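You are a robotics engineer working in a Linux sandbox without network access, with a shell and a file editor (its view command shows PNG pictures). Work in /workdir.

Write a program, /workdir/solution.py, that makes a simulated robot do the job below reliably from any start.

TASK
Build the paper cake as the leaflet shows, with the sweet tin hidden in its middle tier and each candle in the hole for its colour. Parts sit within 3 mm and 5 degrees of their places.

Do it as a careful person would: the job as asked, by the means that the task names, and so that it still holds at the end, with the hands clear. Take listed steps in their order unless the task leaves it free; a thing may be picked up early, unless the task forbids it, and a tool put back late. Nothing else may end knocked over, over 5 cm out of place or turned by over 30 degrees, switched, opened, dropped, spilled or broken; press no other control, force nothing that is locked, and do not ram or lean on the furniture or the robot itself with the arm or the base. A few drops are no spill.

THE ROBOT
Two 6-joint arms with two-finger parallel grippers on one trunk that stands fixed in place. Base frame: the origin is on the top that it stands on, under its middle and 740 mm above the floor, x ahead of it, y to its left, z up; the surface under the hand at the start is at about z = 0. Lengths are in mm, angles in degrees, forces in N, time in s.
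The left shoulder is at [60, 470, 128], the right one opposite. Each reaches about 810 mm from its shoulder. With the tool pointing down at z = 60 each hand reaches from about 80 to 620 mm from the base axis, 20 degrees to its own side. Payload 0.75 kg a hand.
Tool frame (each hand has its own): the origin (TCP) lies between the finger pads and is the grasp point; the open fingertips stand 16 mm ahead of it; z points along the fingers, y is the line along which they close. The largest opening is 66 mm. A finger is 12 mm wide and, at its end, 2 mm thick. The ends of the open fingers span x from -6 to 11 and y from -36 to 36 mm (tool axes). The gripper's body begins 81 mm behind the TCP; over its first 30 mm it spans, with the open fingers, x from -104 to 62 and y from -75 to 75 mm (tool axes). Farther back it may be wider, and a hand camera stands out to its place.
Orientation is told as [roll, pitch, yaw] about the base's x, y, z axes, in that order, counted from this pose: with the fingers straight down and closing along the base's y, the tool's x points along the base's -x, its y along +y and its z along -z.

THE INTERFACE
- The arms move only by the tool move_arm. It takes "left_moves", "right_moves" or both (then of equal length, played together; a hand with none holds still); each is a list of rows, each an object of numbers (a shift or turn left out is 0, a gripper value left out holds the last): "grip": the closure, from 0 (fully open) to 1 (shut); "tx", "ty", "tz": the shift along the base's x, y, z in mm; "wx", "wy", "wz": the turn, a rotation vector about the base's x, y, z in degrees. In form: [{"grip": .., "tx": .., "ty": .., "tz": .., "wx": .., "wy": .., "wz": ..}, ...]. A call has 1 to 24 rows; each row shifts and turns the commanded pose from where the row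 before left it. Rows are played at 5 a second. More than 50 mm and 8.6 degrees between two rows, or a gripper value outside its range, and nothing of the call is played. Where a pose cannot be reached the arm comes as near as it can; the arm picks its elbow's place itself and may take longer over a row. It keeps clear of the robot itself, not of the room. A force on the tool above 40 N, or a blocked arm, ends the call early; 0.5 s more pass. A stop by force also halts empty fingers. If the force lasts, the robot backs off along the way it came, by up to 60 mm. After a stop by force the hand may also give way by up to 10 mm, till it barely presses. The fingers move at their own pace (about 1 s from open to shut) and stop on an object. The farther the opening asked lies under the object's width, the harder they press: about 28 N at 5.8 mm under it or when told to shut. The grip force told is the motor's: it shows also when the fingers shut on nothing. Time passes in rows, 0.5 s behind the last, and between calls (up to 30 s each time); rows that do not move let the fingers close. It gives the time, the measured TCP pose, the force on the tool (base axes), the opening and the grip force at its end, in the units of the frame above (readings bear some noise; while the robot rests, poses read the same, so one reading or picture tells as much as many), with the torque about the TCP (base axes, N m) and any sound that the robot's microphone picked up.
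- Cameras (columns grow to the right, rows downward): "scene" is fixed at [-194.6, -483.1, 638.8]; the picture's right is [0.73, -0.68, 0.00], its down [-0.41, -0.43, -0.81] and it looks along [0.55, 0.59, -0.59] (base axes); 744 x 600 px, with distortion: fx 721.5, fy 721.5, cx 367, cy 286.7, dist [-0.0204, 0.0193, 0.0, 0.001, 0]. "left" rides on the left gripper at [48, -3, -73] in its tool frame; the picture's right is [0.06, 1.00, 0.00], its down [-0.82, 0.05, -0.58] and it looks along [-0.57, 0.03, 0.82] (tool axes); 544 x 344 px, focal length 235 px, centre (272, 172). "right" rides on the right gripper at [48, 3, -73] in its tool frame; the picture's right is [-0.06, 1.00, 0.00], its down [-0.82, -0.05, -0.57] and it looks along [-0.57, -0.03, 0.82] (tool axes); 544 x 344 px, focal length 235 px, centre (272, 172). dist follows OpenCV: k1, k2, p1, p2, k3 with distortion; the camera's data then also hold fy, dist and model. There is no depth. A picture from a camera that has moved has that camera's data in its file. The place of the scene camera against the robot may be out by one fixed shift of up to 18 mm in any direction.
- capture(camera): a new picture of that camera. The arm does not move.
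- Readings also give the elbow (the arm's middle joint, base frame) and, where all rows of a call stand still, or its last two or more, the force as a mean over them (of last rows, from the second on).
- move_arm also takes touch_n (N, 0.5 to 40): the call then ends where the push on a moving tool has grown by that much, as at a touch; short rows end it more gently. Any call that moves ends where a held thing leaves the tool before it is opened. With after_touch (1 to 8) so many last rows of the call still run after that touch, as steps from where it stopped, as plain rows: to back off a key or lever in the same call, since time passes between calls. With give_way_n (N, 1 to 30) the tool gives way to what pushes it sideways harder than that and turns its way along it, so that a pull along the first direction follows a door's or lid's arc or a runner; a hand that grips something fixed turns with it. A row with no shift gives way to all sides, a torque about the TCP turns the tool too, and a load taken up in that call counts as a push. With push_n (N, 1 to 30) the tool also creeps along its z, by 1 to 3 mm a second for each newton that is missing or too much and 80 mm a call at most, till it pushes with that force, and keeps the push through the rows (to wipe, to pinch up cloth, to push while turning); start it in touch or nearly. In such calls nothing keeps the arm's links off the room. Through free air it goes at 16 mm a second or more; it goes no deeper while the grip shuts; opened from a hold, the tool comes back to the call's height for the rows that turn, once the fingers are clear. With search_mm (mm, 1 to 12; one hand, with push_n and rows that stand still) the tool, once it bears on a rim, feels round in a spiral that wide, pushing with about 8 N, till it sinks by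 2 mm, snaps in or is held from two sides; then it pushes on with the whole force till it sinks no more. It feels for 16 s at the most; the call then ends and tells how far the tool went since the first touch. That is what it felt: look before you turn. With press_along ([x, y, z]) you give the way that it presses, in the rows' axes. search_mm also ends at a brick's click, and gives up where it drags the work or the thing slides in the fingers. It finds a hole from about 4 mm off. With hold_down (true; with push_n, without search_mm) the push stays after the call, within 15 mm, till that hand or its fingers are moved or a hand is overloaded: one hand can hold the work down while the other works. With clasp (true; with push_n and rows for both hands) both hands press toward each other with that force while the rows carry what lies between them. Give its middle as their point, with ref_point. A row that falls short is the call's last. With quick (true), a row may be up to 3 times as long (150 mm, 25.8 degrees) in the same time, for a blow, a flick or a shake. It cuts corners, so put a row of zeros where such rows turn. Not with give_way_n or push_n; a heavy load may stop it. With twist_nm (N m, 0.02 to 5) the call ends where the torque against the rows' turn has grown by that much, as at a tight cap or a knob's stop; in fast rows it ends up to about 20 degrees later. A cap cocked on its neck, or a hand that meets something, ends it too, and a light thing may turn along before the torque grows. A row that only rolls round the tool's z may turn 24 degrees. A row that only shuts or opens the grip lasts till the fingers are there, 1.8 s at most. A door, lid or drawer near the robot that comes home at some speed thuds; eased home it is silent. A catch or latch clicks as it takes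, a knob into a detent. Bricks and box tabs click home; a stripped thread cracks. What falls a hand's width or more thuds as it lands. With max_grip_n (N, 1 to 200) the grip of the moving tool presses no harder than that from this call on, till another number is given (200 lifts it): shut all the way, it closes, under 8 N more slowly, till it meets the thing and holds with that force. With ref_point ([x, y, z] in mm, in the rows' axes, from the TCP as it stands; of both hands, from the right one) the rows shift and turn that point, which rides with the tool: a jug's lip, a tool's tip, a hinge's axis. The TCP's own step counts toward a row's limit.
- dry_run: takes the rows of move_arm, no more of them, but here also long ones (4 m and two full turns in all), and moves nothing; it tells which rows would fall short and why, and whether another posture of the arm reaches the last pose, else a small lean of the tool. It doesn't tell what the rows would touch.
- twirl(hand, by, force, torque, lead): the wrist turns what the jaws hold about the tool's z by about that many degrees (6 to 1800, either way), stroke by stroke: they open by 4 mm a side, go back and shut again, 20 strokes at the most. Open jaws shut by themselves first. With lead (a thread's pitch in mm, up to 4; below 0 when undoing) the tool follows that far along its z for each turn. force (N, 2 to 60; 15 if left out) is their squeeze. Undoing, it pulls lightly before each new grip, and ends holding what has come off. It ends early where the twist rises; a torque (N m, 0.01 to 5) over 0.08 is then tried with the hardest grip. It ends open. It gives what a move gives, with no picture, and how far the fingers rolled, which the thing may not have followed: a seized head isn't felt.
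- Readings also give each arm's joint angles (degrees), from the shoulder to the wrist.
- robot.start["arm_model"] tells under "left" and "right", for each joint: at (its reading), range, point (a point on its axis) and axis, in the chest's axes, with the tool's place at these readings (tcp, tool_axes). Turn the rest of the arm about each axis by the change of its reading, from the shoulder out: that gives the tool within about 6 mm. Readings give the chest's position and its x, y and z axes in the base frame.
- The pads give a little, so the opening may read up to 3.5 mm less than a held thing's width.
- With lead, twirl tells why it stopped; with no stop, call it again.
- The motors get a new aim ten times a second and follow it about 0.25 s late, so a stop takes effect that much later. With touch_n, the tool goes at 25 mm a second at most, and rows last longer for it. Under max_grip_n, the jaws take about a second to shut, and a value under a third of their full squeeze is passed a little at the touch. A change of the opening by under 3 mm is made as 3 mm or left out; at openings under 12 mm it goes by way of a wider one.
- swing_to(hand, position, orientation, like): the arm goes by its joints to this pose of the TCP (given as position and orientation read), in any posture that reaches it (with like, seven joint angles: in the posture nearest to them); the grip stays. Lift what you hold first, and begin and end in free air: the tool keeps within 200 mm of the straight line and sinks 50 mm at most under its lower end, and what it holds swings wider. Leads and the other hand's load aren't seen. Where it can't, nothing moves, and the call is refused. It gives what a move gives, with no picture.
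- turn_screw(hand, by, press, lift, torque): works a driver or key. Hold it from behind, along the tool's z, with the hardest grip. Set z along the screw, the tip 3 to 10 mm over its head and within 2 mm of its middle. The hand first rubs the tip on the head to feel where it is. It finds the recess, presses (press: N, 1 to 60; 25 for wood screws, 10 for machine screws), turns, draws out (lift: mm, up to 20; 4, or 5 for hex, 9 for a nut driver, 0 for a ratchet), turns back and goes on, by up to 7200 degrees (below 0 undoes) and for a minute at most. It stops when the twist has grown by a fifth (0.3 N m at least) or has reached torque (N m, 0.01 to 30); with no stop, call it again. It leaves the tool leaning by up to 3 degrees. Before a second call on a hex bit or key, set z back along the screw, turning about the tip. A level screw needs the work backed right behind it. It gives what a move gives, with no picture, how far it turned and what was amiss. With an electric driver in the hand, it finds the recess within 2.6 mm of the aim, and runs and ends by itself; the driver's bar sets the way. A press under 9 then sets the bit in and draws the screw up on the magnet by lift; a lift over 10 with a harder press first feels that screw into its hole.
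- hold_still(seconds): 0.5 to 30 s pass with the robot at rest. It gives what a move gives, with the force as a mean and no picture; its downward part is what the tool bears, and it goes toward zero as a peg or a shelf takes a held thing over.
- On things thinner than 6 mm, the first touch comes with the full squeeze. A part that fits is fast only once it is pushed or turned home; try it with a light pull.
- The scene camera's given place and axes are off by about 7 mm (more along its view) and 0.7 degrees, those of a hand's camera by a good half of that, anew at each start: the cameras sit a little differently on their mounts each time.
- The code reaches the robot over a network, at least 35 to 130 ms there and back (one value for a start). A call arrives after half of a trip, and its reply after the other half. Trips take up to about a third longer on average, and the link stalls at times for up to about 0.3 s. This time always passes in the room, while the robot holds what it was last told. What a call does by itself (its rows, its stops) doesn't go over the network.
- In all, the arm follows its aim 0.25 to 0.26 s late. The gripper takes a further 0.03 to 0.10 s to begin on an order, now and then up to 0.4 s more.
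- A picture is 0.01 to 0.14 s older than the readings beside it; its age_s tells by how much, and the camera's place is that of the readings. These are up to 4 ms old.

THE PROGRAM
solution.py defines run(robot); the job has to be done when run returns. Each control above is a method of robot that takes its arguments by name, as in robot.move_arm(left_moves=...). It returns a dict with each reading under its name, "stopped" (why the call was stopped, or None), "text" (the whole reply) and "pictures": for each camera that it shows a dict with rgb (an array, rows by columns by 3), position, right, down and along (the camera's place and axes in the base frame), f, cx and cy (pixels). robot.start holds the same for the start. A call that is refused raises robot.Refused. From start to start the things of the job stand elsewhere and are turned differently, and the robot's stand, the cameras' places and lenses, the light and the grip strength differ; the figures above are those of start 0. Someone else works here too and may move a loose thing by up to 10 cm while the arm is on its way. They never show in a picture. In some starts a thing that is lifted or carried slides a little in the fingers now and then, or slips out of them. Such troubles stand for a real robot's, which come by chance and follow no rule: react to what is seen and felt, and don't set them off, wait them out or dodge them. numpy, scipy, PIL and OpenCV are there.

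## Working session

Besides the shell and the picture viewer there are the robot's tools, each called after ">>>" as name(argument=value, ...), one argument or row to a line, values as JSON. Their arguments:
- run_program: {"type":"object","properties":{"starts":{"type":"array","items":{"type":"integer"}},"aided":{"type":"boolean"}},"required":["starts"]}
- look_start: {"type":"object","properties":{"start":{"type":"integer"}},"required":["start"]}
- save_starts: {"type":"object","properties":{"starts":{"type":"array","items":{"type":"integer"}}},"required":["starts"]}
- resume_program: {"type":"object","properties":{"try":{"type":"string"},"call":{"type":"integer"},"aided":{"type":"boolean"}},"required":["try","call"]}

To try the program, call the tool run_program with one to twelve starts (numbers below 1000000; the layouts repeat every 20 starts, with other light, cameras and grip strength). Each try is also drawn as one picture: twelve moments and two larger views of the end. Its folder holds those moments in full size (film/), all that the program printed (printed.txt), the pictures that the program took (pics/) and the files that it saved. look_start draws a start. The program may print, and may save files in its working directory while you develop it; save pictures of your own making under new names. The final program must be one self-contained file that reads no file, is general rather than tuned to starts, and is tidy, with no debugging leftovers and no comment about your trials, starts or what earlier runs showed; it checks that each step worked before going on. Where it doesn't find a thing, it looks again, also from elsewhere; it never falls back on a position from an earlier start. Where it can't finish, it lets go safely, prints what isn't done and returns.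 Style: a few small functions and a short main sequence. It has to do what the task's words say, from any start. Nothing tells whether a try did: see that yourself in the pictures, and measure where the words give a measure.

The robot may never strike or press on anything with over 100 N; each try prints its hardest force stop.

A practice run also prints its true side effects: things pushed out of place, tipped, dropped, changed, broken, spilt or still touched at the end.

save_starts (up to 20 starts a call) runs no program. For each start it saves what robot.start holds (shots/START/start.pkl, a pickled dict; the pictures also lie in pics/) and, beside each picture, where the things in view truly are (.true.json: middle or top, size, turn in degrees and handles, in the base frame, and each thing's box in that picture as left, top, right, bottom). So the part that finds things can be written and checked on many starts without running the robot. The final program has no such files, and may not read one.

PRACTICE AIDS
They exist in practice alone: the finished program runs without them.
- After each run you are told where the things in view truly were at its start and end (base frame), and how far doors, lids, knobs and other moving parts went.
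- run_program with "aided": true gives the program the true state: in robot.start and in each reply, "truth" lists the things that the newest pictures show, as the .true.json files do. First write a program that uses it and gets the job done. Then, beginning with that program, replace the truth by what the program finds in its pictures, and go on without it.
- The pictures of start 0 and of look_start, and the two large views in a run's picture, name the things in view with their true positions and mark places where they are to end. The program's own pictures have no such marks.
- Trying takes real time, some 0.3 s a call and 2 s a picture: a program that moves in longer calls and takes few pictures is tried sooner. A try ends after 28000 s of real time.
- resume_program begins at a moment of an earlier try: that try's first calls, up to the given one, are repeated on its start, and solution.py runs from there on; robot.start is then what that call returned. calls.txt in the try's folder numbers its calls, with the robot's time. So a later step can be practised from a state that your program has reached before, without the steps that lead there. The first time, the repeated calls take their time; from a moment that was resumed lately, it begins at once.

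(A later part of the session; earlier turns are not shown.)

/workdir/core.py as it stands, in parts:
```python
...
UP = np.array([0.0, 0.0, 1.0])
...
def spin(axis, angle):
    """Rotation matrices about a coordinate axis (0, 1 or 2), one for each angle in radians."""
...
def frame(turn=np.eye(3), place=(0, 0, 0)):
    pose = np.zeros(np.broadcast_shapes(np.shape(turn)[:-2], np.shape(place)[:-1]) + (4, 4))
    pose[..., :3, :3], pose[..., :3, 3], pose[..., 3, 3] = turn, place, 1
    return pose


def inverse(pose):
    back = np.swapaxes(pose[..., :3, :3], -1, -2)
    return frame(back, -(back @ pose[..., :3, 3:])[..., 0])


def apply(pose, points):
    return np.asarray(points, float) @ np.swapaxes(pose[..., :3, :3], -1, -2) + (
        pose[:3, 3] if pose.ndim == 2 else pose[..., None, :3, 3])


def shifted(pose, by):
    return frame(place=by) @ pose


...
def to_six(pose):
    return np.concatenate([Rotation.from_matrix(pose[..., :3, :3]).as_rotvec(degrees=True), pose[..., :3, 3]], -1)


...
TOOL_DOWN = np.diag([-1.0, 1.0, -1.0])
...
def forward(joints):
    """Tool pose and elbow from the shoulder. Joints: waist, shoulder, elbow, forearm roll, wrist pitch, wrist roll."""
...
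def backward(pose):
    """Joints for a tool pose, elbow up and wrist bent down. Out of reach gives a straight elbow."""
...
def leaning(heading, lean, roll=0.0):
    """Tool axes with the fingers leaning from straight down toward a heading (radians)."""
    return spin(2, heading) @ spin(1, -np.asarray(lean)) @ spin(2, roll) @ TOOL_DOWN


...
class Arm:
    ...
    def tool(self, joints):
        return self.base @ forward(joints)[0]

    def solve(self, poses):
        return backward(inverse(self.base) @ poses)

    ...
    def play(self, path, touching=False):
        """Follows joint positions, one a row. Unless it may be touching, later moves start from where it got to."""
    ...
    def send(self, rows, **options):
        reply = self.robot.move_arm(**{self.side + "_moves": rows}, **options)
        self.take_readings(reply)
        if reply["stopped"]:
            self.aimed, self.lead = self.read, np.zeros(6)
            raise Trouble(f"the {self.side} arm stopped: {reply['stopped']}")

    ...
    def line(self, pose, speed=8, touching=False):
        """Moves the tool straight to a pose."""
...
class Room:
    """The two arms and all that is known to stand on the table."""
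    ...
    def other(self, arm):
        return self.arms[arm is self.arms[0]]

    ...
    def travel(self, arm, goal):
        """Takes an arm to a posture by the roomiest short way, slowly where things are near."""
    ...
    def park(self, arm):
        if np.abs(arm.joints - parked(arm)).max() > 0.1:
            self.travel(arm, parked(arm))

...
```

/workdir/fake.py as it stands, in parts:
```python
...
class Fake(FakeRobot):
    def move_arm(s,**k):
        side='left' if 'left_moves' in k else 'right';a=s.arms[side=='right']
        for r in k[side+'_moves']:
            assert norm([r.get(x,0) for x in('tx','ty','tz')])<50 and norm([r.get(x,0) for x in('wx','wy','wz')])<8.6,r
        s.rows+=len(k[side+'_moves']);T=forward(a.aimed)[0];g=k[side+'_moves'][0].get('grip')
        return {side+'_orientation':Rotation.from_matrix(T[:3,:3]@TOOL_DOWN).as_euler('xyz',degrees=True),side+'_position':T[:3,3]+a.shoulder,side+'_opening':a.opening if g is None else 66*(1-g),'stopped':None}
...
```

```bash
cd /workdir && cat runs/012_start0/out.txt | sed 's/  */ /g; s/-0\. /0 /g; s/0\. /0 /g' | cut -c1-170 | head -108
```

```text
joint 4
[0 0 0 0 0.1 0 ] [ 0.01 0.01 -0.1 0 0.09 0.01] [0.3 0 0.4] [-0.3, -1.3, -5.5] [-0.02, -0.13, 0.08]
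[0 0 0 0 0.2 0 ] [-0.03 -0.12 -0.12 0.02 0.14 -0.04] [ 0.3 -0.2 1.3] [1.3, -1.3, -4.0] [0.01, 0.04, 0.08]
[0 0 0 0 0.3 0 ] [ 0.03 -0.15 -0.17 -0.03 0.52 0.04] [-0.6 0.2 1.7] [-0.7, -0.2, -5.3] [-0.04, -0.13, -0.1]
[0 0 0 0 0.4 0 ] [ 0.04 -0.13 -0.27 -0.03 0.59 0.04] [-0.3 0.2 2. ] [-1.6, -0.2, -4.0] [-0.06, -0.07, -0.08]
[0 0 0 0 0.5 0 ] [ 0.02 -0.15 -0.28 -0.01 0.53 0.02] [0 0.1 2.2] [-0.6, 1.1, -5.0] [-0.06, -0.08, -0.11]
[0 0 0 0 0.6 0 ] [ 0.03 -0.14 -0.34 -0.01 0.58 -0.07] [0.2 0.1 2.4] [3.0, -0.3, -3.0] [-0.08, -0.03, -0.07]
[0 0 0 0 0.7 0 ] [ 0.04 -0.21 -0.31 0.01 0.51 -0.07] [0.3 0.2 2.7] [2.6, -0.4, -3.4] [-0.04, -0.04, -0.08]
[0 0 0 0 0.8 0 ] [ 0.06 -0.22 -0.35 0.01 0.57 -0.05] [0.4 0.3 3. ] [4.1, -1.6, -3.3] [-0.07, 0.09, -0.07]
[0 0 0 0 0.9 0 ] [ 0.07 -0.23 -0.48 0.01 1.42 -0.06] [-1.7 0.8 3.6] [-3.4, 0.5, -3.4] [0.03, -0.11, -0.11]
[0 0 0 0 1. 0.] [ 0.07 -0.26 -0.49 0.02 1.35 -0.06] [-1.4 0.8 3.8] [-3.2, 0.1, -2.6] [0.04, -0.11, -0.07]
[0 0 0 0 1.1 0 ] [ 0.07 -0.24 -0.55 0.03 1.4 -0.16] [-1.2 0.8 4. ] [0.5, -0.5, -1.8] [0.05, -0.03, -0.12]
[0 0 0 0 1.2 0 ] [ 0.1 -0.22 -0.68 0.03 1.52 -0.13] [-0.8 0.9 4.5] [0.9, 0.5, -2.7] [0.04, -0.05, -0.1]
[0 0 0 0 1.3 0 ] [ 0.11 -0.23 -0.73 0.03 1.56 -0.12] [-0.7 0.9 4.7] [2.7, -1.1, -2.0] [0.06, -0.06, -0.06]
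[0 0 0 0 1.4 0 ] [ 0.12 -0.28 -0.67 0.04 1.46 -0.12] [-0.6 1. 4.8] [1.9, -0.8, -2.5] [0.07, -0.06, -0.07]
joint 4
[0 0 0 0 1.3 0 ] [ 0.18 -0.28 -0.69 -0.07 1.47 0 ] [-0.5 1. 4.9] [1.1, -0.2, -2.8] [0.0, -0.05, -0.07]
[0 0 0 0 1.2 0 ] [ 0.18 -0.33 -0.62 -0.07 1.45 0 ] [-0.8 1.1 4.9] [2.0, -0.9, -1.5] [0.05, -0.06, -0.05]
[0 0 0 0 1.1 0 ] [ 0.19 -0.33 -0.65 -0.07 1.47 0 ] [-0.7 1.1 5. ] [1.7, -1.3, -2.3] [0.02, -0.03, -0.09]
[0 0 0 0 1. 0.] [ 0.19 -0.32 -0.68 -0.07 1.5 -0.1 ] [-0.6 1.1 5.1] [-1.1, -1.3, -2.1] [0.05, -0.05, -0.08]
[0 0 0 0 0.9 0 ] [ 0.18 -0.35 -0.72 -0.04 1.37 -0.12] [0.1 1. 5.5] [2.6, -1.2, -0.7] [-0.01, 0.1, 0.02]
[0 0 0 0 0.8 0 ] [ 0.18 -0.34 -0.76 -0.04 1.4 -0.11] [0.2 1. 5.6] [0.1, 0.4, -1.2] [-0.08, 0.04, -0.02]
[0 0 0 0 0.7 0 ] [ 0.2 -0.41 -0.71 -0.02 1.32 -0.11] [0.3 1.1 5.8] [-2.2, -0.7, -2.1] [-0.04, 0.01, 0.08]
[0 0 0 0 0.6 0 ] [ 0.17 -0.37 -0.75 0 1.21 -0.14] [0.8 0.9 5.7] [1.2, -0.9, -1.4] [-0.01, 0.12, 0.08]
[0 0 0 0 0.5 0 ] [ 0.14 -0.39 -0.71 0.03 1. -0.18] [1.3 0.7 5.7] [1.4, -0.6, -1.3] [-0.03, 0.13, 0.02]
[0 0 0 0 0.4 0 ] [ 0.22 -0.41 -0.74 -0.02 0.64 -0.08] [2.8 0.7 6. ] [2.2, -1.3, -0.4] [-0.03, 0.12, 0.01]
[0 0 0 0 0.3 0 ] [ 0.22 -0.41 -0.74 -0.02 0.64 -0.08] [2.8 0.7 6. ] [3.3, 0.2, -1.2] [-0.02, 0.13, 0.02]
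[0 0 0 0 0.2 0 ] [ 0.23 -0.41 -0.74 -0.02 0.64 -0.06] [2.8 0.8 6. ] [1.2, -1.4, -0.2] [-0.06, 0.04, 0.06]
[0 0 0 0 0.1 0 ] [ 0.23 -0.45 -0.7 0.04 0.24 -0.09] [4. 0.7 6.1] [2.7, -0.9, -0.2] [-0.01, 0.15, 0.0]
[0 0 0 0 0 0.] [ 0.23 -0.46 -0.71 0.04 0.26 -0.09] [4. 0.7 6.2] [3.4, -0.4, -0.4] [0.0, 0.12, 0.0]
joint 0
[0.1 0 0 0 0 0 ] [ 0.24 -0.46 -0.7 0.04 0.26 -0.08] [4. 0.8 6.2] [3.6, -0.7, -0.3] [-0.01, 0.1, 0.07]
[0.2 0 0 0 0 0 ] [ 0.26 -0.46 -0.7 0.04 0.26 -0.06] [4. 0.9 6.2] [4.1, -1.1, -0.3] [0.0, 0.07, 0.04]
[0.3 0 0 0 0 0 ] [ 0.27 -0.43 -0.7 0.01 0.43 -0.04] [3.4 1. 6. ] [-1.8, -0.6, -1.4] [0.05, -0.11, -0.06]
[0.4 0 0 0 0 0 ] [ 0.28 -0.41 -0.75 0.01 0.46 -0.03] [3.6 1. 6.1] [-1.1, -1.0, -1.3] [0.02, -0.14, -0.05]
[0.5 0 0 0 0 0 ] [ 0.47 -0.38 -0.81 0.01 0.49 -0.13] [4.1 2.2 6.2] [-1.1, -0.6, -1.4] [0.04, -0.09, 0.04]
[0.6 0 0 0 0 0 ] [ 0.53 -0.38 -0.83 0.01 0.51 -0.08] [4.2 2.5 6.3] [0.8, -1.6, -0.7] [0.05, -0.1, 0.05]
[0.7 0 0 0 0 0 ] [ 0.61 -0.47 -0.69 0.02 0.35 -0.11] [4.1 3.1 6.2] [-0.7, -0.4, -1.1] [0.01, -0.07, 0.07]
[0.8 0 0 0 0 0 ] [ 0.66 -0.45 -0.8 -0.08 0.33 0 ] [4.8 3. 6.6] [2.6, -1.6, -2.0] [0.03, -0.11, -0.05]
[0.9 0 0 0 0 0 ] [ 0.78 -0.48 -0.76 -0.08 0.32 0.02] [4.8 3.8 6.6] [1.8, -0.4, -1.4] [0.03, -0.09, -0.01]
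[1. 0 0 0 0 0.] [ 0.92 -0.42 -0.78 -0.07 0.28 -0.04] [5.2 4.6 6.3] [1.6, -2.0, -0.9] [0.02, -0.1, 0.02]
joint 0
[0.9 0 0 0 0 0 ] [ 0.93 -0.45 -0.76 -0.07 0.29 -0.03] [5.1 4.7 6.4] [1.5, -1.3, -0.5] [-0.01, -0.13, 0.02]
[0.8 0 0 0 0 0 ] [ 0.95 -0.45 -0.76 -0.08 0.29 -0.01] [5.1 4.8 6.4] [1.2, -1.4, -1.0] [0.01, -0.12, 0.03]
[0.7 0 0 0 0 0 ] [ 0.95 -0.45 -0.76 -0.08 0.29 -0.01] [5.1 4.8 6.4] [0.7, -0.2, -0.5] [0.02, -0.12, -0.07]
[0.6 0 0 0 0 0 ] [ 0.95 -0.46 -0.77 -0.08 0.31 -0.01] [5.1 4.8 6.5] [0.4, -0.5, -1.2] [0.01, -0.09, -0.08]
[0.5 0 0 0 0 0 ] [ 0.93 -0.46 -0.77 -0.07 0.31 -0.03] [5.1 4.7 6.5] [1.4, 0.8, -0.8] [0.02, -0.07, -0.1]
[0.4 0 0 0 0 0 ] [ 0.93 -0.47 -0.75 -0.07 0.3 -0.14] [5. 4.7 6.5] [0.7, 0.5, -0.2] [-0.01, 0.06, -0.09]
[0.3 0 0 0 0 0 ] [ 0.89 -0.47 -0.77 -0.07 0.32 -0.17] [5. 4.5 6.6] [-0.2, 0.9, 0.1] [0.01, -0.09, 0.04]
[0.2 0 0 0 0 0 ] [ 0.89 -0.47 -0.77 -0.07 0.32 -0.17] [5. 4.5 6.6] [0.0, 0.5, -0.6] [0.0, -0.12, 0.04]
[0.1 0 0 0 0 0 ] [ 0.74 -0.53 -0.74 -0.07 0.35 -0.12] [4.6 3.6 6.8] [0.9, 0.4, -0.2] [0.03, -0.08, 0.01]
[0 0 0 0 0 0.] [ 0.73 -0.52 -0.75 -0.07 0.35 -0.14] [4.6 3.5 6.8] [0.6, 0.7, -0.8] [0.0, -0.08, 0.03]
[-0.1 0 0 0 0 0 ] [ 0.62 -0.51 -0.79 -0.07 0.38 -0.14] [4.6 2.8 6.9] [-1.3, 1.2, -0.1] [0.03, -0.12, -0.04]
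[-0.2 0 0 0 0 0 ] [ 0.3 -0.54 -0.79 0.16 0.44 -0.18] [4.1 1.5 7.1] [0.9, 0.0, -0.2] [0.0, 0.06, -0.07]
joint 2
[-0.2 0 0.1 0 0 0 ] [ 0.28 -0.59 -0.72 0.19 0.22 -0.21] [4.5 1.4 7.1] [3.1, 1.6, 0.0] [-0.03, 0.09, -0.09]
[-0.2 0 0.2 0 0 0 ] [ 0.25 -0.58 -0.71 0.21 0.1 -0.25] [4.8 1.2 7. ] [4.4, -0.1, 2.0] [-0.02, 0.11, -0.06]
[-0.2 0 0.3 0 0 0 ] [ 0.24 -0.6 -0.57 0.21 -0.02 -0.26] [4.4 1.2 6.5] [6.7, -0.5, -0.1] [0.0, 0.15, -0.08]
[-0.2 0 0.4 0 0 0 ] [ 0.18 -0.58 -0.51 0.03 0.27 -0.24] [2.8 0.6 6. ] [5.5, -1.5, 1.9] [0.05, 0.09, 0.1]
[-0.2 0 0.5 0 0 0 ] [ 0.17 -0.6 -0.45 0.03 0.24 -0.25] [2.6 0.6 5.9] [4.9, -0.4, 1.2] [0.02, 0.14, 0.08]
[-0.2 0 0.6 0 0 0 ] [ 0.21 -0.58 -0.33 0.02 0.1 -0.1 ] [2.4 0.9 5.2] [4.8, -0.7, 1.3] [0.02, 0.12, 0.04]
[-0.2 0 0.7 0 0 0 ] [ 0.21 -0.58 -0.13 0.02 -0.1 -0.1 ] [1.9 1. 4.3] [5.1, -1.2, 1.2] [0.07, 0.11, 0.06]
[-0.2 0 0.8 0 0 0 ] [ 0.21 -0.56 -0.15 0.09 0.21 -0.13] [1. 1.4 4.2] [2.5, -0.3, 1.2] [-0.08, -0.11, -0.07]
[-0.2 0 0.9 0 0 0 ] [ 0.19 -0.59 -0.11 0.09 0.2 -0.16] [0.8 1.3 4.2] [2.3, -0.2, 0.7] [-0.06, -0.06, -0.07]
[-0.2 0 1. 0 0 0 ] [ 0.18 -0.59 -0.03 0.09 0.11 -0.27] [0.6 1.3 3.8] [4.9, -1.1, 1.0] [-0.03, 0.09, -0.06]
[-0.2 0 1.1 0 0 0 ] [ 0.16 -0.65 0.34 0.19 -0.07 -0.33] [-0.8 1.8 2.5] [6.1, -0.1, 0.4] [0.0, 0.11, -0.07]
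[-0.2 0 1.2 0 0 0 ] [ 0.16 -0.62 0.31 0.17 0.02 -0.33] [-1. 1.8 2.4] [6.3, -1.6, -0.1] [-0.01, 0.09, -0.04]
[-0.2 0 1.3 0 0 0 ] [ 0.13 -0.58 0.35 -0.02 0.43 -0.36] [-2.8 1.4 2. ] [1.1, 0.0, -0.5] [0.03, -0.1, 0.04]
[-0.2 0 1.4 0 0 0 ] [ 0.13 -0.57 0.36 -0.02 0.41 -0.36] [-2.8 1.4 1.9] [2.1, -0.8, 1.5] [0.06, 0.08, 0.03]
down
[-0.2 0.1 1.49 0 -0.19 0 ] [ 0.17 -0.6 0.42 -0.1 0.16 -0.28] [-2.3 1.3 1.8] [2.3, -1.1, 1.9] [0.06, 0.08, 0.04]
[-0.2 0.2 1.58 0 -0.37 0.01] [ 0.18 -0.61 0.54 -0.1 0.05 -0.27] [-2.6 1.4 1.3] [2.4, -1.1, 2.0] [0.07, 0.1, -0.04]
[-0.2 0.29 1.66 0 -0.56 0.01] [ 0.15 -0.56 0.55 -0.09 -0.1 -0.3 ] [-2.2 1.2 1. ] [3.0, -1.2, 2.0] [0.05, 0.08, -0.02]
[-0.2 0.39 1.75 -0.01 -0.74 0.01] [ 0.11 -0.57 0.76 -0.09 -0.3 -0.34] [-2.8 1.1 0.1] [2.4, -1.1, 3.0] [0.07, 0.07, -0.01]
[-0.2 0.49 1.84 -0.01 -0.93 0.01] [ 0.13 -0.5 0.86 -0.07 -0.57 -0.32] [-2.5 1.2 -0.8] [-0.7, 0.9, 3.3] [0.02, 0.08, 0.0]
[-0.2 0.59 1.92 -0.01 -1.12 0.02] [ 0.14 -0.44 0.82 -0.09 -0.5 -0.31] [-2.6 1.2 -1. ] [0.2, 1.0, 2.5] [0.09, 0.08, 0.0]
[-0.2 0.7 2.01 -0.01 -1.3 0.02] [ 0.12 -0.43 0.94 -0.06 -0.83 -0.34] [-2.2 1.1 -1.6] [-0.3, -0.5, 3.4] [0.08, 0.1, -0.02]
[-0.2 0.8 2.09 -0.01 -1.49 0.02] [ 0.1 -0.38 1.07 -0.04 -1.11 -0.37] [-2.1 1. -2.5] [0.6, 0.5, 4.0] [0.06, 0.09, -0.01]
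[-0.2 0.9 2.17 -0.01 -1.67 0.02] [ 0.09 -0.31 1.18 -0.04 -1.28 -0.37] [-2.2 1. -3.4] [0.6, 0.1, 2.9] [0.06, 0.09, 0.02]
[-0.2 1. 2.26 -0.01 -1.86 0.03] [ 0.15 -0.23 1.2 -0.05 -1.38 -0.31] [-2. 1.3 -4. ] [1.0, 0.2, 3.5] [0.09, 0.11, -0.01]
[-0.2 1.11 2.34 -0.02 -2.05 0.03] [ 0.08 -0.14 1.29 -0.04 -1.57 -0.38] [-2.1 0.9 -5. ] [0.9, -0.8, 4.3] [0.05, 0.12, -0.02]
[-0.2 1.21 2.42 -0.02 -2.23 0.03] [ 0.12 0.01 1.34 -0.05 -1.76 -0.33] [-1.8 1.1 -6.1] [0.7, -1.0, 4.2] [0.08, 0.1, -0.01]
swing
[0 0 0 0 0 0.] [ 0 0.29 0.13 -0.05 -0.12 0.03] [-0.7 0 -2.4] [0.2, -0.4, 2.0] [-0.04, -0.09, -0.03] 0.8
[0 0 0 0 0 0.] [-0.01 0.28 0.19 -0.05 -0.17 0.02] [-0.9 0 -2.6] [-0.5, -0.5, 2.6] [-0.02, -0.09, 0.0] 0.9
[0 0 0 0 0.1 0 ] [ 0.01 0.27 0.23 -0.06 -0.2 0.04] [-1. 0.1 -2.7] [-0.2, 0.8, 2.0] [0.0, -0.08, 0.03] 0.8
[0 0 0 0 0.2 0 ] [ 0.01 0.32 0.18 -0.07 -0.1 0.05] [-1.1 0.1 -2.8] [0.4, 0.7, 1.0] [-0.02, -0.07, -0.01] 0.8
[0 0 0 0 0.3 0 ] [ 0.01 0.24 0.23 -0.02 0.33 0.01] [-2.8 0.6 -2.6] [-1.6, -0.7, 1.9] [-0.01, -0.07, 0.01] 0.8
[0 0 0 0 0.4 0 ] [ 0.01 0.25 0.24 -0.02 0.31 0.01] [-2.8 0.6 -2.7] [-0.6, 0.1, 2.4] [-0.01, -0.11, -0.04] 0.8
[0 0 0 0 0.5 0 ] [ 0.01 0.3 0.2 -0.04 0.41 0.03] [-2.9 0.6 -2.8] [1.0, -0.2, 1.6] [0.01, -0.05, 0.0] 0.9
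[0 0 0 0 0.6 0 ] [ 0.03 0.29 0.23 -0.04 0.38 0.04] [-3. 0.7 -2.9] [0.1, 0.2, 2.5] [-0.02, -0.03, 0.01] 0.8
[0 0 0 0 0.7 0 ] [ 0.02 0.28 0.26 -0.04 0.36 0.04] [-3.1 0.7 -3. ] [2.5, -0.2, 2.3] [0.01, 0.05, -0.01] 0.8
[0 0 0 0 0.8 0 ] [-0.02 0.32 0.27 -0.01 0.82 -0.03] [-4.8 0.9 -3.3] [-1.3, -0.6, 1.9] [-0.01, -0.1, 0.02] 0.9
[0 0 0 0 0.7 0 ] [-0.01 0.32 0.31 -0.01 0.78 -0.02] [-4.9 1. -3.5] [-2.2, 1.2, 1.8] [-0.02, -0.11, -0.01] 0.8
[0 0 0 0 0.6 0 ] [ 0.05 0.46 0.35 -0.08 1. 0.08] [-6. 1.4 -4.5] [-4.6, 1.2, 0.7] [-0.01, -0.04, -0.05] 0.8
[0 0 0 0 0.5 0 ] [-0.02 0.47 0.28 -0.01 0.65 -0.03] [-4.5 0.8 -4.3] [1.4, -0.8, 1.5] [0.11, 0.11, 0.01] 0.8
[0 0 0 0 0.4 0 ] [-0.03 0.47 0.32 -0.01 0.63 -0.03] [-4.6 0.8 -4.4] [-2.5, 0.0, 0.9] [0.07, 0.05, 0.02] 0.8
[0 0 0 0 0.3 0 ] [ 0.01 0.49 0.29 -0.07 0.32 0.05] [-3.4 0.6 -4.4] [0.8, 0.0, 1.8] [0.06, 0.11, 0.02] 0.8
[0 0 0 0 0.2 0 ] [ 0.01 0.48 0.32 -0.08 0.3 0.04] [-3.5 0.6 -4.5] [0.3, -0.6, 1.9] [0.06, 0.1, 0.01] 0.8
[0 0 0 0 0.1 0 ] [ 0.03 0.52 0.27 -0.09 0.41 0.07] [-3.6 0.7 -4.5] [-3.7, -0.2, -0.2] [0.03, -0.11, 0.04] 0.9
[0 0 0 0 0 0.] [ 0.01 0.49 0.31 -0.06 0.2 0.04] [-3.1 0.6 -4.5] [1.0, -0.2, 0.6] [0.09, 0.09, -0.03] 0.8
[0.1 0 0 0 0 0 ] [ 0.01 0.5 0.32 -0.06 0.18 0.04] [-3.1 0.6 -4.6] [0.6, -1.0, 1.0] [0.09, 0.1, 0.03] 0.9
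[0.2 0 0 0 0 0 ] [ 0.01 0.49 0.34 -0.06 0.18 0.04] [-3.2 0.6 -4.6] [-0.3, -1.1, 1.1] [0.07, 0.09, 0.08] 0.9
[0.3 0 0 0 0 0 ] [ 0.03 0.49 0.35 -0.06 0.16 0.05] [-3.2 0.7 -4.7] [-0.8, -1.8, 0.9] [0.06, 0.06, 0.06] 0.8
[0.4 0 0 0 0 0 ] [ 0.08 0.51 0.34 -0.04 0.06 0.1 ] [-2.7 1. -4.7] [-0.7, -0.3, 1.2] [0.05, 0.13, -0.05] 0.8
[0.5 0 0 0 0 0 ] [ 0.27 0.52 0.36 -0.16 0.01 0.15] [-2.5 1.8 -4.9] [1.1, -2.4, 1.1] [0.1, 0.09, -0.03] 0.8
[0.6 0 0 0 0 0 ] [ 0.29 0.53 0.37 -0.16 -0.01 0.17] [-2.5 1.9 -5. ] [1.0, 0.0, 0.8] [0.06, 0.09, 0.01] 0.8
[0.7 0 0 0 0 0 ] [ 0.44 0.54 0.35 -0.16 0 0.22] [-2.2 2.8 -5. ] [2.0, -2.2, 1.5] [0.07, 0.08, 0.04] 0.8
```

```bash
cd /workdir
cat > exp.py <<'E'
import sys,pickle; sys.path.insert(0,'/workdir')
from core import *
np.set_printoptions(precision=2,suppress=True,linewidth=190)
def run(robot):
    f=open('out.txt','w');p0=np.array(robot.start['left_position']) if 'left_position' in robot.start else None
    def mv(rows,**k):
        nonlocal p0
        o=robot.move_arm(left_moves=rows,**k)
        if p0 is None:p0=np.array(o['left_position'])
        print(o['time_s'],np.array(o['left_position'])-p0,o['left_orientation'],o['left_contact_force'],o['stopped'],'|',' '.join(l for l in o['text'].split('\n') if not l.startswith(('left','right','chest','time'))),file=f);return o
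    mv([{}])
    for off in ((0,0),(4,0),(-8,0),(4,5),(0,-10)):
        print('offset',off,file=f)
        mv([{'tx':off[0],'ty':off[1]},{}])
        mv([{'tz':-2},{'tz':-2},{'tz':-1},{}])
        o=mv([{}]*2,push_n=4,search_mm=5,press_along=[0,0,-1])
        z=o['left_position'][2]-p0[2]
        mv([{'tz':-z/6}]*6+[{}]);mv([{'tz':3},{}]);mv([{}])
E
```

```text
(no output)
```

>>> resume_program(
  try="011_start0",
  call=345,
)

```text
start 0: the program ran to its end; ended at 887 s after 31 calls; force stops 0; side effects: cake crown is still touched; picture: runs/013_start0/film.png
truly, at the start (base frame, mm): paper cake base middle [400.0, 44.0, 34.0], turned -95.0 degrees; middle tier drum middle [430.0, 247.0, 29.0], turned -95.0 degrees; sweet tin middle [418.0, 389.0, 17.0], turned 56.0 degrees; tier lid middle [296.0, 258.0, 20.0], turned -95.0 degrees; top tier middle [307.0, 374.0, 27.0], turned -95.0 degrees; star topper middle [445.0, -308.0, 45.0], turned -91.0 degrees; red paper candle middle [447.0, -200.0, 46.0], turned -91.0 degrees; orange paper candle middle [361.0, -252.0, 46.0], turned -91.0 degrees; yellow paper candle middle [363.0, -144.0, 46.0], turned -91.0 degrees; green paper candle middle [446.0, -254.0, 46.0], turned -91.0 degrees; blue paper candle middle [360.0, -306.0, 46.0], turned -91.0 degrees; purple paper candle middle [448.0, -146.0, 46.0], turned -91.0 degrees; pink paper candle middle [362.0, -198.0, 46.0], turned -91.0 degrees; paper rose middle [189.0, -86.0, 12.0], turned -24.0 degrees; paper rose middle [251.0, -151.0, 21.0], turned -65.0 degrees; paper rose middle [332.0, -314.0, 20.0], turned -19.0 degrees
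truly, at the end (base frame, mm): paper cake base middle [400.0, 44.0, 34.0], turned -95.0 degrees; middle tier drum middle [400.0, 44.0, 81.0], turned 22.0 degrees; sweet tin middle [401.0, 43.0, 77.0], turned -17.0 degrees; tier lid middle [401.0, 43.0, 107.0], turned 76.0 degrees; top tier middle [403.0, 36.0, 160.0], turned -45.0 degrees; star topper middle [445.0, -308.0, 45.0], turned -91.0 degrees; red paper candle middle [447.0, -200.0, 46.0], turned -91.0 degrees; orange paper candle middle [361.0, -252.0, 46.0], turned -91.0 degrees; yellow paper candle middle [363.0, -144.0, 46.0], turned -91.0 degrees; green paper candle middle [446.0, -254.0, 46.0], turned -91.0 degrees; blue paper candle middle [360.0, -306.0, 46.0], turned -91.0 degrees; purple paper candle middle [448.0, -146.0, 46.0], turned -91.0 degrees; pink paper candle middle [362.0, -198.0, 46.0], turned -91.0 degrees; paper rose middle [189.0, -86.0, 12.0], turned -24.0 degrees; paper rose middle [251.0, -151.0, 21.0], turned -65.0 degrees; paper rose middle [332.0, -314.0, 20.0], turned -19.0 degrees
```

```bash
cd /workdir && cat runs/013_start0/out.txt | cut -c1-330
```

```text
810.0 [0.  0.1 0.1] [-3.0, -8.0, 26.0] [10.8, -14.9, 1.8] None | 
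offset (0, 0)
811.0 [0.  0.2 0.2] [-3.0, -8.0, 26.0] [9.9, -14.7, 2.0] None | 
812.4 [ 0.5 -0.1 -5.1] [-3.1, -8.0, 26.1] [10.1, -16.0, 3.5] None | 
831.0 [  1.8   0.  -24.2] [-4.8, -8.2, 27.5] [3.3, -7.8, 13.1] None | the left tool went since the first touch: [1.8, -1.0, -4.4]
833.1 [  0.6   2.3 -10.9] [-3.9, -8.1, 27.8] [-9.8, 12.9, -4.2] None | 
834.1 [ 0.9  2.  -8.1] [-3.9, -8.1, 27.8] [-9.5, 13.0, -3.7] None | 
834.9 [ 1.   2.  -8.1] [-3.9, -8.1, 27.9] [-9.4, 11.1, -4.6] None | 
offset (4, 0)
835.9 [ 4.5  2.  -7.5] [-3.9, -8.1, 27.8] [-9.1, 11.5, -4.0] None | 
837.3 [ 6.4  0.1 -8.9] [-4.5, -8.2, 27.8] [2.3, -5.0, 4.3] None | 
845.3 [  8.9  -1.  -15.4] [-5.3, -8.7, 27.7] [-3.6, 4.0, -0.9] stopped in row 2 (left hand): it sank and bears again, or is held from two sides; the commanded pose is now the measured one | the left tool went since the first touch: [2.4, -1.1, -5.6] stopped in row 2 (left hand): it sank and bears again, or is held from two sides
847.4 [ 8.  -0.4  0.3] [-5.2, -8.6, 27.9] [-9.2, 12.7, -4.2] None | 
848.4 [ 8.1 -0.7  4.4] [-5.3, -8.6, 28.0] [-10.1, 13.6, -4.2] None | 
849.2 [ 8.1 -0.8  4.5] [-5.3, -8.6, 28.0] [-9.9, 13.2, -4.5] None | 
offset (-8, 0)
850.2 [ 5.1 -0.6 -5. ] [-4.6, -8.5, 27.7] [12.1, -14.8, 3.1] None | 
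851.6 [  4.7  -0.5 -11.2] [-4.4, -8.5, 27.7] [11.1, -14.6, 1.7] None | 
860.4 [ -1.2   2.7 -22.2] [-6.5, -9.0, 28.0] [-0.2, 1.1, 3.5] stopped in row 2 (left hand): it sank and bears again, or is held from two sides; the commanded pose is now the measured one | the left tool went since the first touch: [-5.5, 2.7, -6.4] stopped in row 2 (left hand): it sank and bears again, or is held from two sides;
862.4 [-2.3  3.1 -3.1] [-6.1, -8.7, 28.1] [-6.5, 9.0, -4.3] None | 
863.4 [-2.6  3.6 -1.2] [-6.0, -8.7, 28.1] [-6.3, 8.8, -5.6] None | 
864.3 [-2.6  3.6 -1. ] [-6.0, -8.7, 28.1] [-5.9, 7.9, -3.9] None | 
offset (4, 5)
865.3 [ 1.8  5.1 -0.5] [-6.3, -8.7, 28.0] [5.1, -8.0, 1.1] None | 
866.7 [ 2.1  5.1 -3.9] [-6.4, -8.7, 27.9] [5.6, -8.5, 3.0] None | 
870.4 [  2.7   4.7 -21.8] [-7.2, -9.1, 27.8] [-1.0, -0.3, 0.7] stopped in row 2 (left hand): it sank and bears again, or is held from two sides; the commanded pose is now the measured one | the left tool went since the first touch: [0.1, 0.2, -5.4] stopped in row 2 (left hand): it sank and bears again, or is held from two sides;
872.5 [ 2.1  5.7 -1.7] [-6.8, -9.1, 28.1] [-6.7, 9.8, -3.8] None | 
873.5 [2.  4.9 1. ] [-6.8, -9.0, 27.9] [-6.6, 9.8, -4.9] None | 
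874.3 [2.1 4.9 1.1] [-6.9, -9.0, 27.9] [-6.5, 9.1, -3.8] None | 
offset (0, -10)
875.3 [ 4.2 -2.2  3.7] [-7.2, -9.0, 27.9] [-8.2, 14.4, -5.1] None | 
876.7 [ 5.7 -4.7  2.9] [-7.8, -9.1, 27.9] [2.7, -2.6, 2.9] None | 
882.7 [  5.3  -5.4 -18.3] [-7.2, -9.1, 27.6] [-1.7, 1.6, 0.9] stopped in row 2 (left hand): it sank and bears again, or is held from two sides; the commanded pose is now the measured one | the left tool went since the first touch: [-0.3, -1.0, -10.7] stopped in row 2 (left hand): it sank and bears again, or is held from two side
884.7 [ 4.5 -5.2 -1.5] [-7.0, -8.9, 27.8] [-6.7, 8.2, -3.6] None | 
885.8 [ 4.4 -5.5  3.9] [-7.2, -8.9, 27.8] [-10.0, 12.8, -3.9] None | 
886.6 [ 4.5 -5.6  3.9] [-7.2, -8.9, 27.8] [-8.8, 12.1, -4.8] None | 
```

```bash
cd /workdir
cat > exp.py <<'E'
import sys,pickle; sys.path.insert(0,'/workdir')
from core import *
np.set_printoptions(precision=2,suppress=True,linewidth=190)
SH=np.array([60,470,128.])
def rd(o): return frame(Rotation.from_euler('xyz',o['left_orientation'],degrees=True).as_matrix()@TOOL_DOWN,np.array(o['left_position'])-SH)
def run(robot):
    f=open('out.txt','w');o=robot.move_arm(left_moves=[{'tz':20},{'tz':20},{}]);c=backward(rd(o));o=robot.hold_still(seconds=30);q0=backward(rd(o));c0=c.copy();p0=rd(o)[:3,3]
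    def go(cs,still=2):
        nonlocal c
        rows=[]
        for c1 in cs:
            a,b=forward(c)[0],forward(c1)[0];c=c1
            rows.append(dict(zip(('tx','ty','tz','wx','wy','wz'),np.r_[b[:3,3]-a[:3,3],to_six(b@inverse(a))[:3]].tolist())))
        o=robot.move_arm(left_moves=rows+[{}]*still)
        print(np.degrees(c-c0)[[0,2,4]],np.degrees(backward(rd(o))-q0),rd(o)[:3,3]-p0,o['left_contact_force'],file=f)
    E=np.radians(np.eye(6))
    for amp,j,step,n in ((2,4,.1,12),(2,4,-.1,12),(8,4,.1,12),(8,0,.1,9),(8,2,.1,10)):
        print('joint',j,amp,file=f)
        for _ in range(n): t=c+step*E[j];go([t+amp*E[5],t])
E
```

```text
(no output)
```

>>> resume_program(
  try="011_start0",
  call=128,
)

```text
start 0: the program ran to its end; ended at 494 s after 57 calls; force stops 0; side effects: none; picture: runs/014_start0/film.png
truly, at the start (base frame, mm): paper cake base middle [400.0, 44.0, 34.0], turned -95.0 degrees; middle tier drum middle [430.0, 247.0, 29.0], turned -95.0 degrees; sweet tin middle [418.0, 389.0, 17.0], turned 56.0 degrees; tier lid middle [296.0, 258.0, 20.0], turned -95.0 degrees; top tier middle [307.0, 374.0, 27.0], turned -95.0 degrees; star topper middle [445.0, -308.0, 45.0], turned -91.0 degrees; red paper candle middle [447.0, -200.0, 46.0], turned -91.0 degrees; orange paper candle middle [361.0, -252.0, 46.0], turned -91.0 degrees; yellow paper candle middle [363.0, -144.0, 46.0], turned -91.0 degrees; green paper candle middle [446.0, -254.0, 46.0], turned -91.0 degrees; blue paper candle middle [360.0, -306.0, 46.0], turned -91.0 degrees; purple paper candle middle [448.0, -146.0, 46.0], turned -91.0 degrees; pink paper candle middle [362.0, -198.0, 46.0], turned -91.0 degrees; paper rose middle [189.0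, -86.0, 12.0], turned -24.0 degrees; paper rose middle [251.0, -151.0, 21.0], turned -65.0 degrees; paper rose middle [332.0, -314.0, 20.0], turned -19.0 degrees
truly, at the end (base frame, mm): paper cake base middle [400.0, 44.0, 34.0], turned -95.0 degrees; middle tier drum middle [430.0, 247.0, 29.0], turned -95.0 degrees; sweet tin middle [418.0, 389.0, 17.0], turned 56.0 degrees; tier lid middle [296.0, 258.0, 20.0], turned -95.0 degrees; top tier middle [307.0, 374.0, 27.0], turned -95.0 degrees; star topper middle [445.0, -308.0, 45.0], turned -91.0 degrees; red paper candle middle [447.0, -200.0, 46.0], turned -91.0 degrees; orange paper candle middle [361.0, -252.0, 46.0], turned -91.0 degrees; yellow paper candle middle [363.0, -144.0, 46.0], turned -91.0 degrees; green paper candle middle [446.0, -254.0, 46.0], turned -91.0 degrees; blue paper candle middle [360.0, -306.0, 46.0], turned -91.0 degrees; purple paper candle middle [448.0, -146.0, 46.0], turned -91.0 degrees; pink paper candle middle [362.0, -198.0, 46.0], turned -91.0 degrees; paper rose middle [189.0, -86.0, 12.0], turned -24.0 degrees; paper rose middle [251.0, -151.0, 21.0], turned -65.0 degrees; paper rose middle [332.0, -314.0, 20.0], turned -19.0 degrees
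```

```bash
cd /workdir && cat runs/014_start0/out.txt | sed 's/  */ /g; s/-0\. /0 /g; s/0\. /0 /g' | cut -c1-170 | head -108
```

```text
joint 4 2
[0 0 0.1] [ 0.03 0.01 -0.05 -0.03 0.23 -0.06] [-0.5 0.2 0.1] [1.4, -0.4, -0.5]
[0 0 0.2] [ 0.05 -0.02 -0.07 -0.06 0.39 0.37] [-0.9 0.3 0.4] [-2.8, 0.8, -2.2]
[0 0 0.3] [ 0.1 -0.01 -0.05 -0.11 0.66 0.65] [-1.9 0.7 0.2] [-2.4, 1.5, -2.7]
[0 0 0.4] [ 0.08 -0.02 -0.06 -0.03 0.28 0.09] [-0.5 0.5 0.4] [5.7, -1.2, -0.9]
[0 0 0.5] [ 0.03 -0.08 -0.03 0.04 0.62 0.01] [-1.8 0.7 0.6] [2.2, -0.9, -0.9]
[0 0 0.6] [ 0.04 -0.06 -0.06 0.13 0.75 -0.04] [-2. 1.1 0.6] [0.5, 0.9, -1.7]
[0 0 0.7] [ 0.09 -0.07 -0.09 -0.11 0.86 0.23] [-2.3 0.7 0.8] [3.2, -0.7, -1.4]
[0 0 0.8] [ 0.07 -0.08 -0.07 -0.02 0.95 0.27] [-2.7 1. 0.7] [-1.8, 0.5, -1.9]
[0 0 0.9] [ 0.07 -0.08 -0.09 -0.04 1.08 0.38] [-3. 1. 0.8] [-1.3, -0.3, -1.8]
[0 0 1.] [ 0.07 -0.1 -0.08 -0.01 0.99 -0.14] [-2.7 1. 0.9] [3.6, 1.2, -0.4]
[0 0 1.1] [ 0.13 -0.14 -0.05 -0.14 1.08 0.19] [-3.2 1.1 1. ] [3.0, 0.1, 0.4]
[0 0 1.2] [ 0.13 -0.15 -0.06 -0.14 1.1 0.09] [-3.2 1.1 1.1] [2.8, -0.2, -0.4]
joint 4 2
[0 0 1.1] [ 0.12 -0.14 -0.09 -0.06 1.34 0.23] [-3.8 1.4 1.2] [0.0, -0.2, -1.8]
[0 0 1.] [ 0.13 -0.12 -0.14 -0.06 1.37 0.34] [-3.6 1.4 1.3] [-3.9, 0.7, -2.2]
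[0 0 0.9] [ 0.13 -0.14 -0.14 -0.05 1.29 0.34] [-3.3 1.4 1.4] [-1.4, 0.4, -1.9]
[0 0 0.8] [ 0.07 -0.17 -0.14 -0.03 1.22 0.16] [-3.1 1. 1.6] [-1.0, 0.8, -0.8]
[0 0 0.7] [ 0.14 -0.16 -0.17 -0.1 0.92 0.17] [-1.9 1. 1.7] [1.2, -1.0, -1.0]
[0 0 0.6] [ 0.14 -0.13 -0.15 -0.07 0.69 0.36] [-1.2 0.9 1.5] [-0.3, 0.5, -1.1]
[0 0 0.5] [ 0.12 -0.12 -0.2 -0.09 0.82 0.35] [-1.4 0.8 1.6] [-0.6, 0.4, -1.0]
[0 0 0.4] [ 0.16 -0.17 -0.16 -0.14 0.32 0.73] [0.1 0.6 1.8] [2.0, -0.9, -0.5]
[0 0 0.3] [ 0.14 -0.17 -0.16 -0.11 0.32 0.09] [0.1 0.5 1.8] [-0.4, 0.2, -1.3]
[0 0 0.2] [ 0.16 -0.15 -0.19 -0.25 0.41 0.28] [-0.1 0.3 1.8] [-2.0, 0.5, -0.1]
[0 0 0.1] [ 0.15 -0.19 -0.15 0 0.25 0.45] [0.4 0.9 1.9] [-0.2, 0.2, -0.4]
[0 0 0.] [ 0.11 -0.14 -0.19 0.05 0.03 -0.01] [1.3 0.6 1.8] [0.5, -0.6, -0.7]
joint 4 8
[0 0 0.1] [ 0.15 -0.13 -0.21 -0.2 0.11 0.25] [1. 0.1 1.8] [3.2, 0.2, 0.2]
[0 0 0.2] [ 0.2 -0.15 -0.2 -0.34 0.22 0.47] [0.6 0.1 1.9] [1.1, 0.0, 0.5]
[0 0 0.3] [ 0.15 -0.19 -0.14 -0.1 0.13 0.4 ] [0.7 0.5 1.9] [2.8, 0.4, 0.7]
[0 0 0.4] [ 0.12 -0.18 -0.13 -0.03 0.51 0.13] [-0.7 0.8 1.7] [-0.7, 0.2, -1.1]
[0 0 0.5] [ 0.12 -0.19 -0.12 -0.16 0.6 0.19] [-1.1 0.5 1.7] [-0.5, 0.1, -1.2]
[0 0 0.6] [ 0.14 -0.2 -0.13 -0.17 0.62 0.42] [-1.1 0.6 1.8] [-0.1, 0.8, -0.8]
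[0 0 0.7] [ 0.18 -0.18 -0.16 -0.3 0.71 0.31] [-1.3 0.5 1.8] [1.3, 0.2, -0.3]
[0 0 0.8] [ 0.21 -0.19 -0.15 -0.3 0.71 0.55] [-1.3 0.7 1.8] [2.8, -0.7, 0.3]
[0 0 0.9] [ 0.16 -0.17 -0.15 -0.33 0.8 0.81] [-1.7 0.4 1.7] [0.2, 0.0, -0.4]
[0 0 1.] [ 0.18 -0.18 -0.17 -0.05 1.36 0.49] [-3.3 1.7 1.8] [-2.8, 0.4, -1.1]
[0 0 1.1] [ 0.18 -0.24 -0.12 -0.1 0.96 0.31] [-2.2 1.3 2. ] [3.6, -0.5, -0.5]
[0 0 1.2] [ 0.18 -0.19 -0.18 0.05 1.49 0.24] [-3.6 2.1 1.9] [-2.2, 1.1, -1.2]
joint 0 8
[0.1 0 1.2] [ 0.23 -0.2 -0.15 -0.01 1.15 0.02] [-2.6 2. 1.8] [4.4, -1.0, 0.7]
[0.2 0 1.2] [ 0.21 -0.21 -0.11 -0.14 1.21 0.17] [-3.1 1.6 1.7] [1.4, 0.4, -0.2]
[0.3 0 1.2] [ 0.32 -0.22 -0.11 0.07 1.36 0.07] [-3.3 3. 1.8] [-0.4, 0.2, -0.1]
[0.4 0 1.2] [ 0.37 -0.22 -0.14 -0.19 1.55 0.34] [-3.9 2.6 1.9] [-5.0, 0.6, -0.4]
[0.5 0 1.2] [ 0.42 -0.25 -0.1 0.09 1.27 -0.14] [-2.9 3.6 1.9] [2.1, -1.5, 0.1]
[0.6 0 1.2] [ 0.43 -0.22 -0.17 -0.07 1.49 0.55] [-3.4 3.3 2. ] [-0.5, -0.4, -0.1]
[0.7 0 1.2] [ 0.71 -0.21 -0.15 -0.05 1.37 0.21] [-2.7 5. 1.9] [1.4, 0.5, 0.0]
[0.8 0 1.2] [ 0.71 -0.21 -0.15 0.06 1.48 -0.14] [-3. 5.4 1.9] [-0.2, 0.4, 0.7]
[0.9 0 1.2] [ 0.77 -0.24 -0.19 0.09 1.36 -0.09] [-2.2 5.7 2.3] [2.3, -0.5, 0.3]
joint 2 8
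[0.9 0.1 1.2] [ 0.75 -0.26 -0.17 -0.04 1.43 -0.05] [-2.7 5.3 2.3] [0.5, -0.1, 0.3]
[0.9 0.2 1.2] [ 0.83 -0.25 -0.1 -0.28 1.33 0.45] [-2.8 5.1 1.9] [2.3, -0.5, 0.9]
[0.9 0.3 1.2] [ 0.92 -0.27 -0.05 -0.19 1.51 0.19] [-3.5 6.1 1.8] [-0.9, -0.5, 0.0]
[0.9 0.4 1.2] [ 0.93 -0.2 -0.03 -0.27 1.21 0.34] [-2.7 5.7 1.3] [4.2, -0.7, 2.1]
[0.9 0.5 1.2] [ 0.95 -0.19 0.06 -0.29 1.21 0.17] [-3.2 5.9 0.8] [6.1, -0.4, 1.4]
[0.9 0.6 1.2] [ 0.95 -0.21 0.19 -0.08 1.22 0.27] [-3.9 6.7 0.3] [5.5, -0.6, 0.3]
[0.9 0.7 1.2] [ 0.96 -0.22 0.31 -0.01 1.43 0.14] [-5.2 7.2 -0.2] [0.8, 0.7, 0.5]
[0.9 0.8 1.2] [ 0.95 -0.23 0.5 -0.11 1.13 0.19] [-5.4 6.9 -1. ] [1.9, -0.6, -0.2]
[0.9 0.9 1.2] [ 0.97 -0.26 0.56 -0.04 1.41 -0.03] [-6.6 7.5 -1.1] [1.9, -0.3, 1.0]
[0.9 1. 1.2] [ 0.95 -0.24 0.69 -0.04 1.27 0.15] [-6.9 7.4 -1.8] [5.9, -1.2, 0.4]
```

```bash
cd /workdir && cat > exp.py <<'E'
import sys,pickle; sys.path.insert(0,'/workdir')
from core import *
np.set_printoptions(precision=2,suppress=True,linewidth=190)
def run(robot):
    f=open('out.txt','w');room=Room(robot);room.floor=60
    for arm,place,lean,head in ((room.arms[0],[330,100,150],0,0),(room.arms[1],[330,-30,160],30,0),(room.arms[1],[300,-60,160],30,50)):
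        room.park(room.other(arm))
        place=np.array(place,float);h=np.arctan2(*(place-arm.shoulder)[1::-1]);T=frame(leaning(h+np.radians(head),np.radians(lean)),place)
        out=spin(2,h)[:,0];tan=spin(2,h)[:,1];tip=T[:3,:3].T@[0,0,-45]
        def mv(steps,still=1): arm.send([dict(zip(('tx','ty','tz'),map(float,s))) for s in steps]+[{}]*still)
        for variant in ('V2','V2slow','V3','V4'):
            room.travel(arm,arm.solve(shifted(T,40*UP)));arm.line(T,5)
            goal=apply(T,tip)+[1,1,0];E=[];W=[]
            for k in range(9):
                e=apply(arm.pose,tip)-goal;E.append([e@out,e@tan,e[2]])
                w=0
                if k>1:
                    p=apply(arm.pose,tip);mv([-1.5*UP]*2);w=3;d=apply(arm.pose,tip)-p;W.append([d@out,d@tan,d[2]])
                g=1 if k<2 else .6
                if variant=='V2': mv([(10+w)*UP-7*tan-g*e,4*UP+7*tan]+[-3.5*UP]*4)
                if variant=='V2slow': mv([(10+w)*UP-7*tan-g*e,4*UP+4*tan,3*tan]+[-3*UP]*3+[-2*UP,-1.5*UP,-1.5*UP])
                if variant=='V4': mv([(14+w)*UP-8*tan-g*e,np.zeros(3)]+[-3.5*UP+2*tan]*4)
                if variant=='V3':
                    aim=shifted(arm.tool(arm.aimed),-g*e)
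                    if w: mv([w*UP],0)
                    q=arm.solve(aim);up=arm.solve(shifted(aim,7*UP));s=np.where(q-up>0,1,-1);s[0]=1
                    back=q-s*np.maximum(np.abs(q-up),np.radians(.2))
                    arm.play(np.array([back,back,*np.linspace(back,q,4)[1:]]),True)
            E=np.array(E);W=np.array(W)
            print(arm.side,lean,head,variant,'\n rad',E[:,0],'\n tan',E[:,1],'\n z  ',E[:,2],'\n wander',W.mean(0),W.std(0),file=f,flush=True)
            arm.aimed=arm.read
E
```

```text
(no output)
```

>>> run_program(
  starts=[0],
)

```text
start 0: the program ran to its end; ended at 421 s after 239 calls; force stops 0; side effects: none; picture: runs/015_start0/film.png
truly, at the start (base frame, mm): paper cake base middle [400.0, 44.0, 34.0], turned -95.0 degrees; middle tier drum middle [430.0, 247.0, 29.0], turned -95.0 degrees; sweet tin middle [418.0, 389.0, 17.0], turned 56.0 degrees; tier lid middle [296.0, 258.0, 20.0], turned -95.0 degrees; top tier middle [307.0, 374.0, 27.0], turned -95.0 degrees; star topper middle [445.0, -308.0, 45.0], turned -91.0 degrees; red paper candle middle [447.0, -200.0, 46.0], turned -91.0 degrees; orange paper candle middle [361.0, -252.0, 46.0], turned -91.0 degrees; yellow paper candle middle [363.0, -144.0, 46.0], turned -91.0 degrees; green paper candle middle [446.0, -254.0, 46.0], turned -91.0 degrees; blue paper candle middle [360.0, -306.0, 46.0], turned -91.0 degrees; purple paper candle middle [448.0, -146.0, 46.0], turned -91.0 degrees; pink paper candle middle [362.0, -198.0, 46.0], turned -91.0 degrees; paper rose middle [189.0, -86.0, 12.0], turned -24.0 degrees; paper rose middle [251.0, -151.0, 21.0], turned -65.0 degrees; paper rose middle [332.0, -314.0, 20.0], turned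 -19.0 degrees
truly, at the end (base frame, mm): paper cake base middle [400.0, 44.0, 34.0], turned -95.0 degrees; middle tier drum middle [430.0, 247.0, 29.0], turned -95.0 degrees; sweet tin middle [418.0, 389.0, 17.0], turned 56.0 degrees; tier lid middle [296.0, 258.0, 20.0], turned -95.0 degrees; top tier middle [307.0, 374.0, 27.0], turned -95.0 degrees; star topper middle [445.0, -308.0, 45.0], turned -91.0 degrees; red paper candle middle [447.0, -200.0, 46.0], turned -91.0 degrees; orange paper candle middle [361.0, -252.0, 46.0], turned -91.0 degrees; yellow paper candle middle [363.0, -144.0, 46.0], turned -91.0 degrees; green paper candle middle [446.0, -254.0, 46.0], turned -91.0 degrees; blue paper candle middle [360.0, -306.0, 46.0], turned -91.0 degrees; purple paper candle middle [448.0, -146.0, 46.0], turned -91.0 degrees; pink paper candle middle [362.0, -198.0, 46.0], turned -91.0 degrees; paper rose middle [189.0, -86.0, 12.0], turned -24.0 degrees; paper rose middle [251.0, -151.0, 21.0], turned -65.0 degrees; paper rose middle [332.0, -314.0, 20.0], turned -19.0 degrees
```

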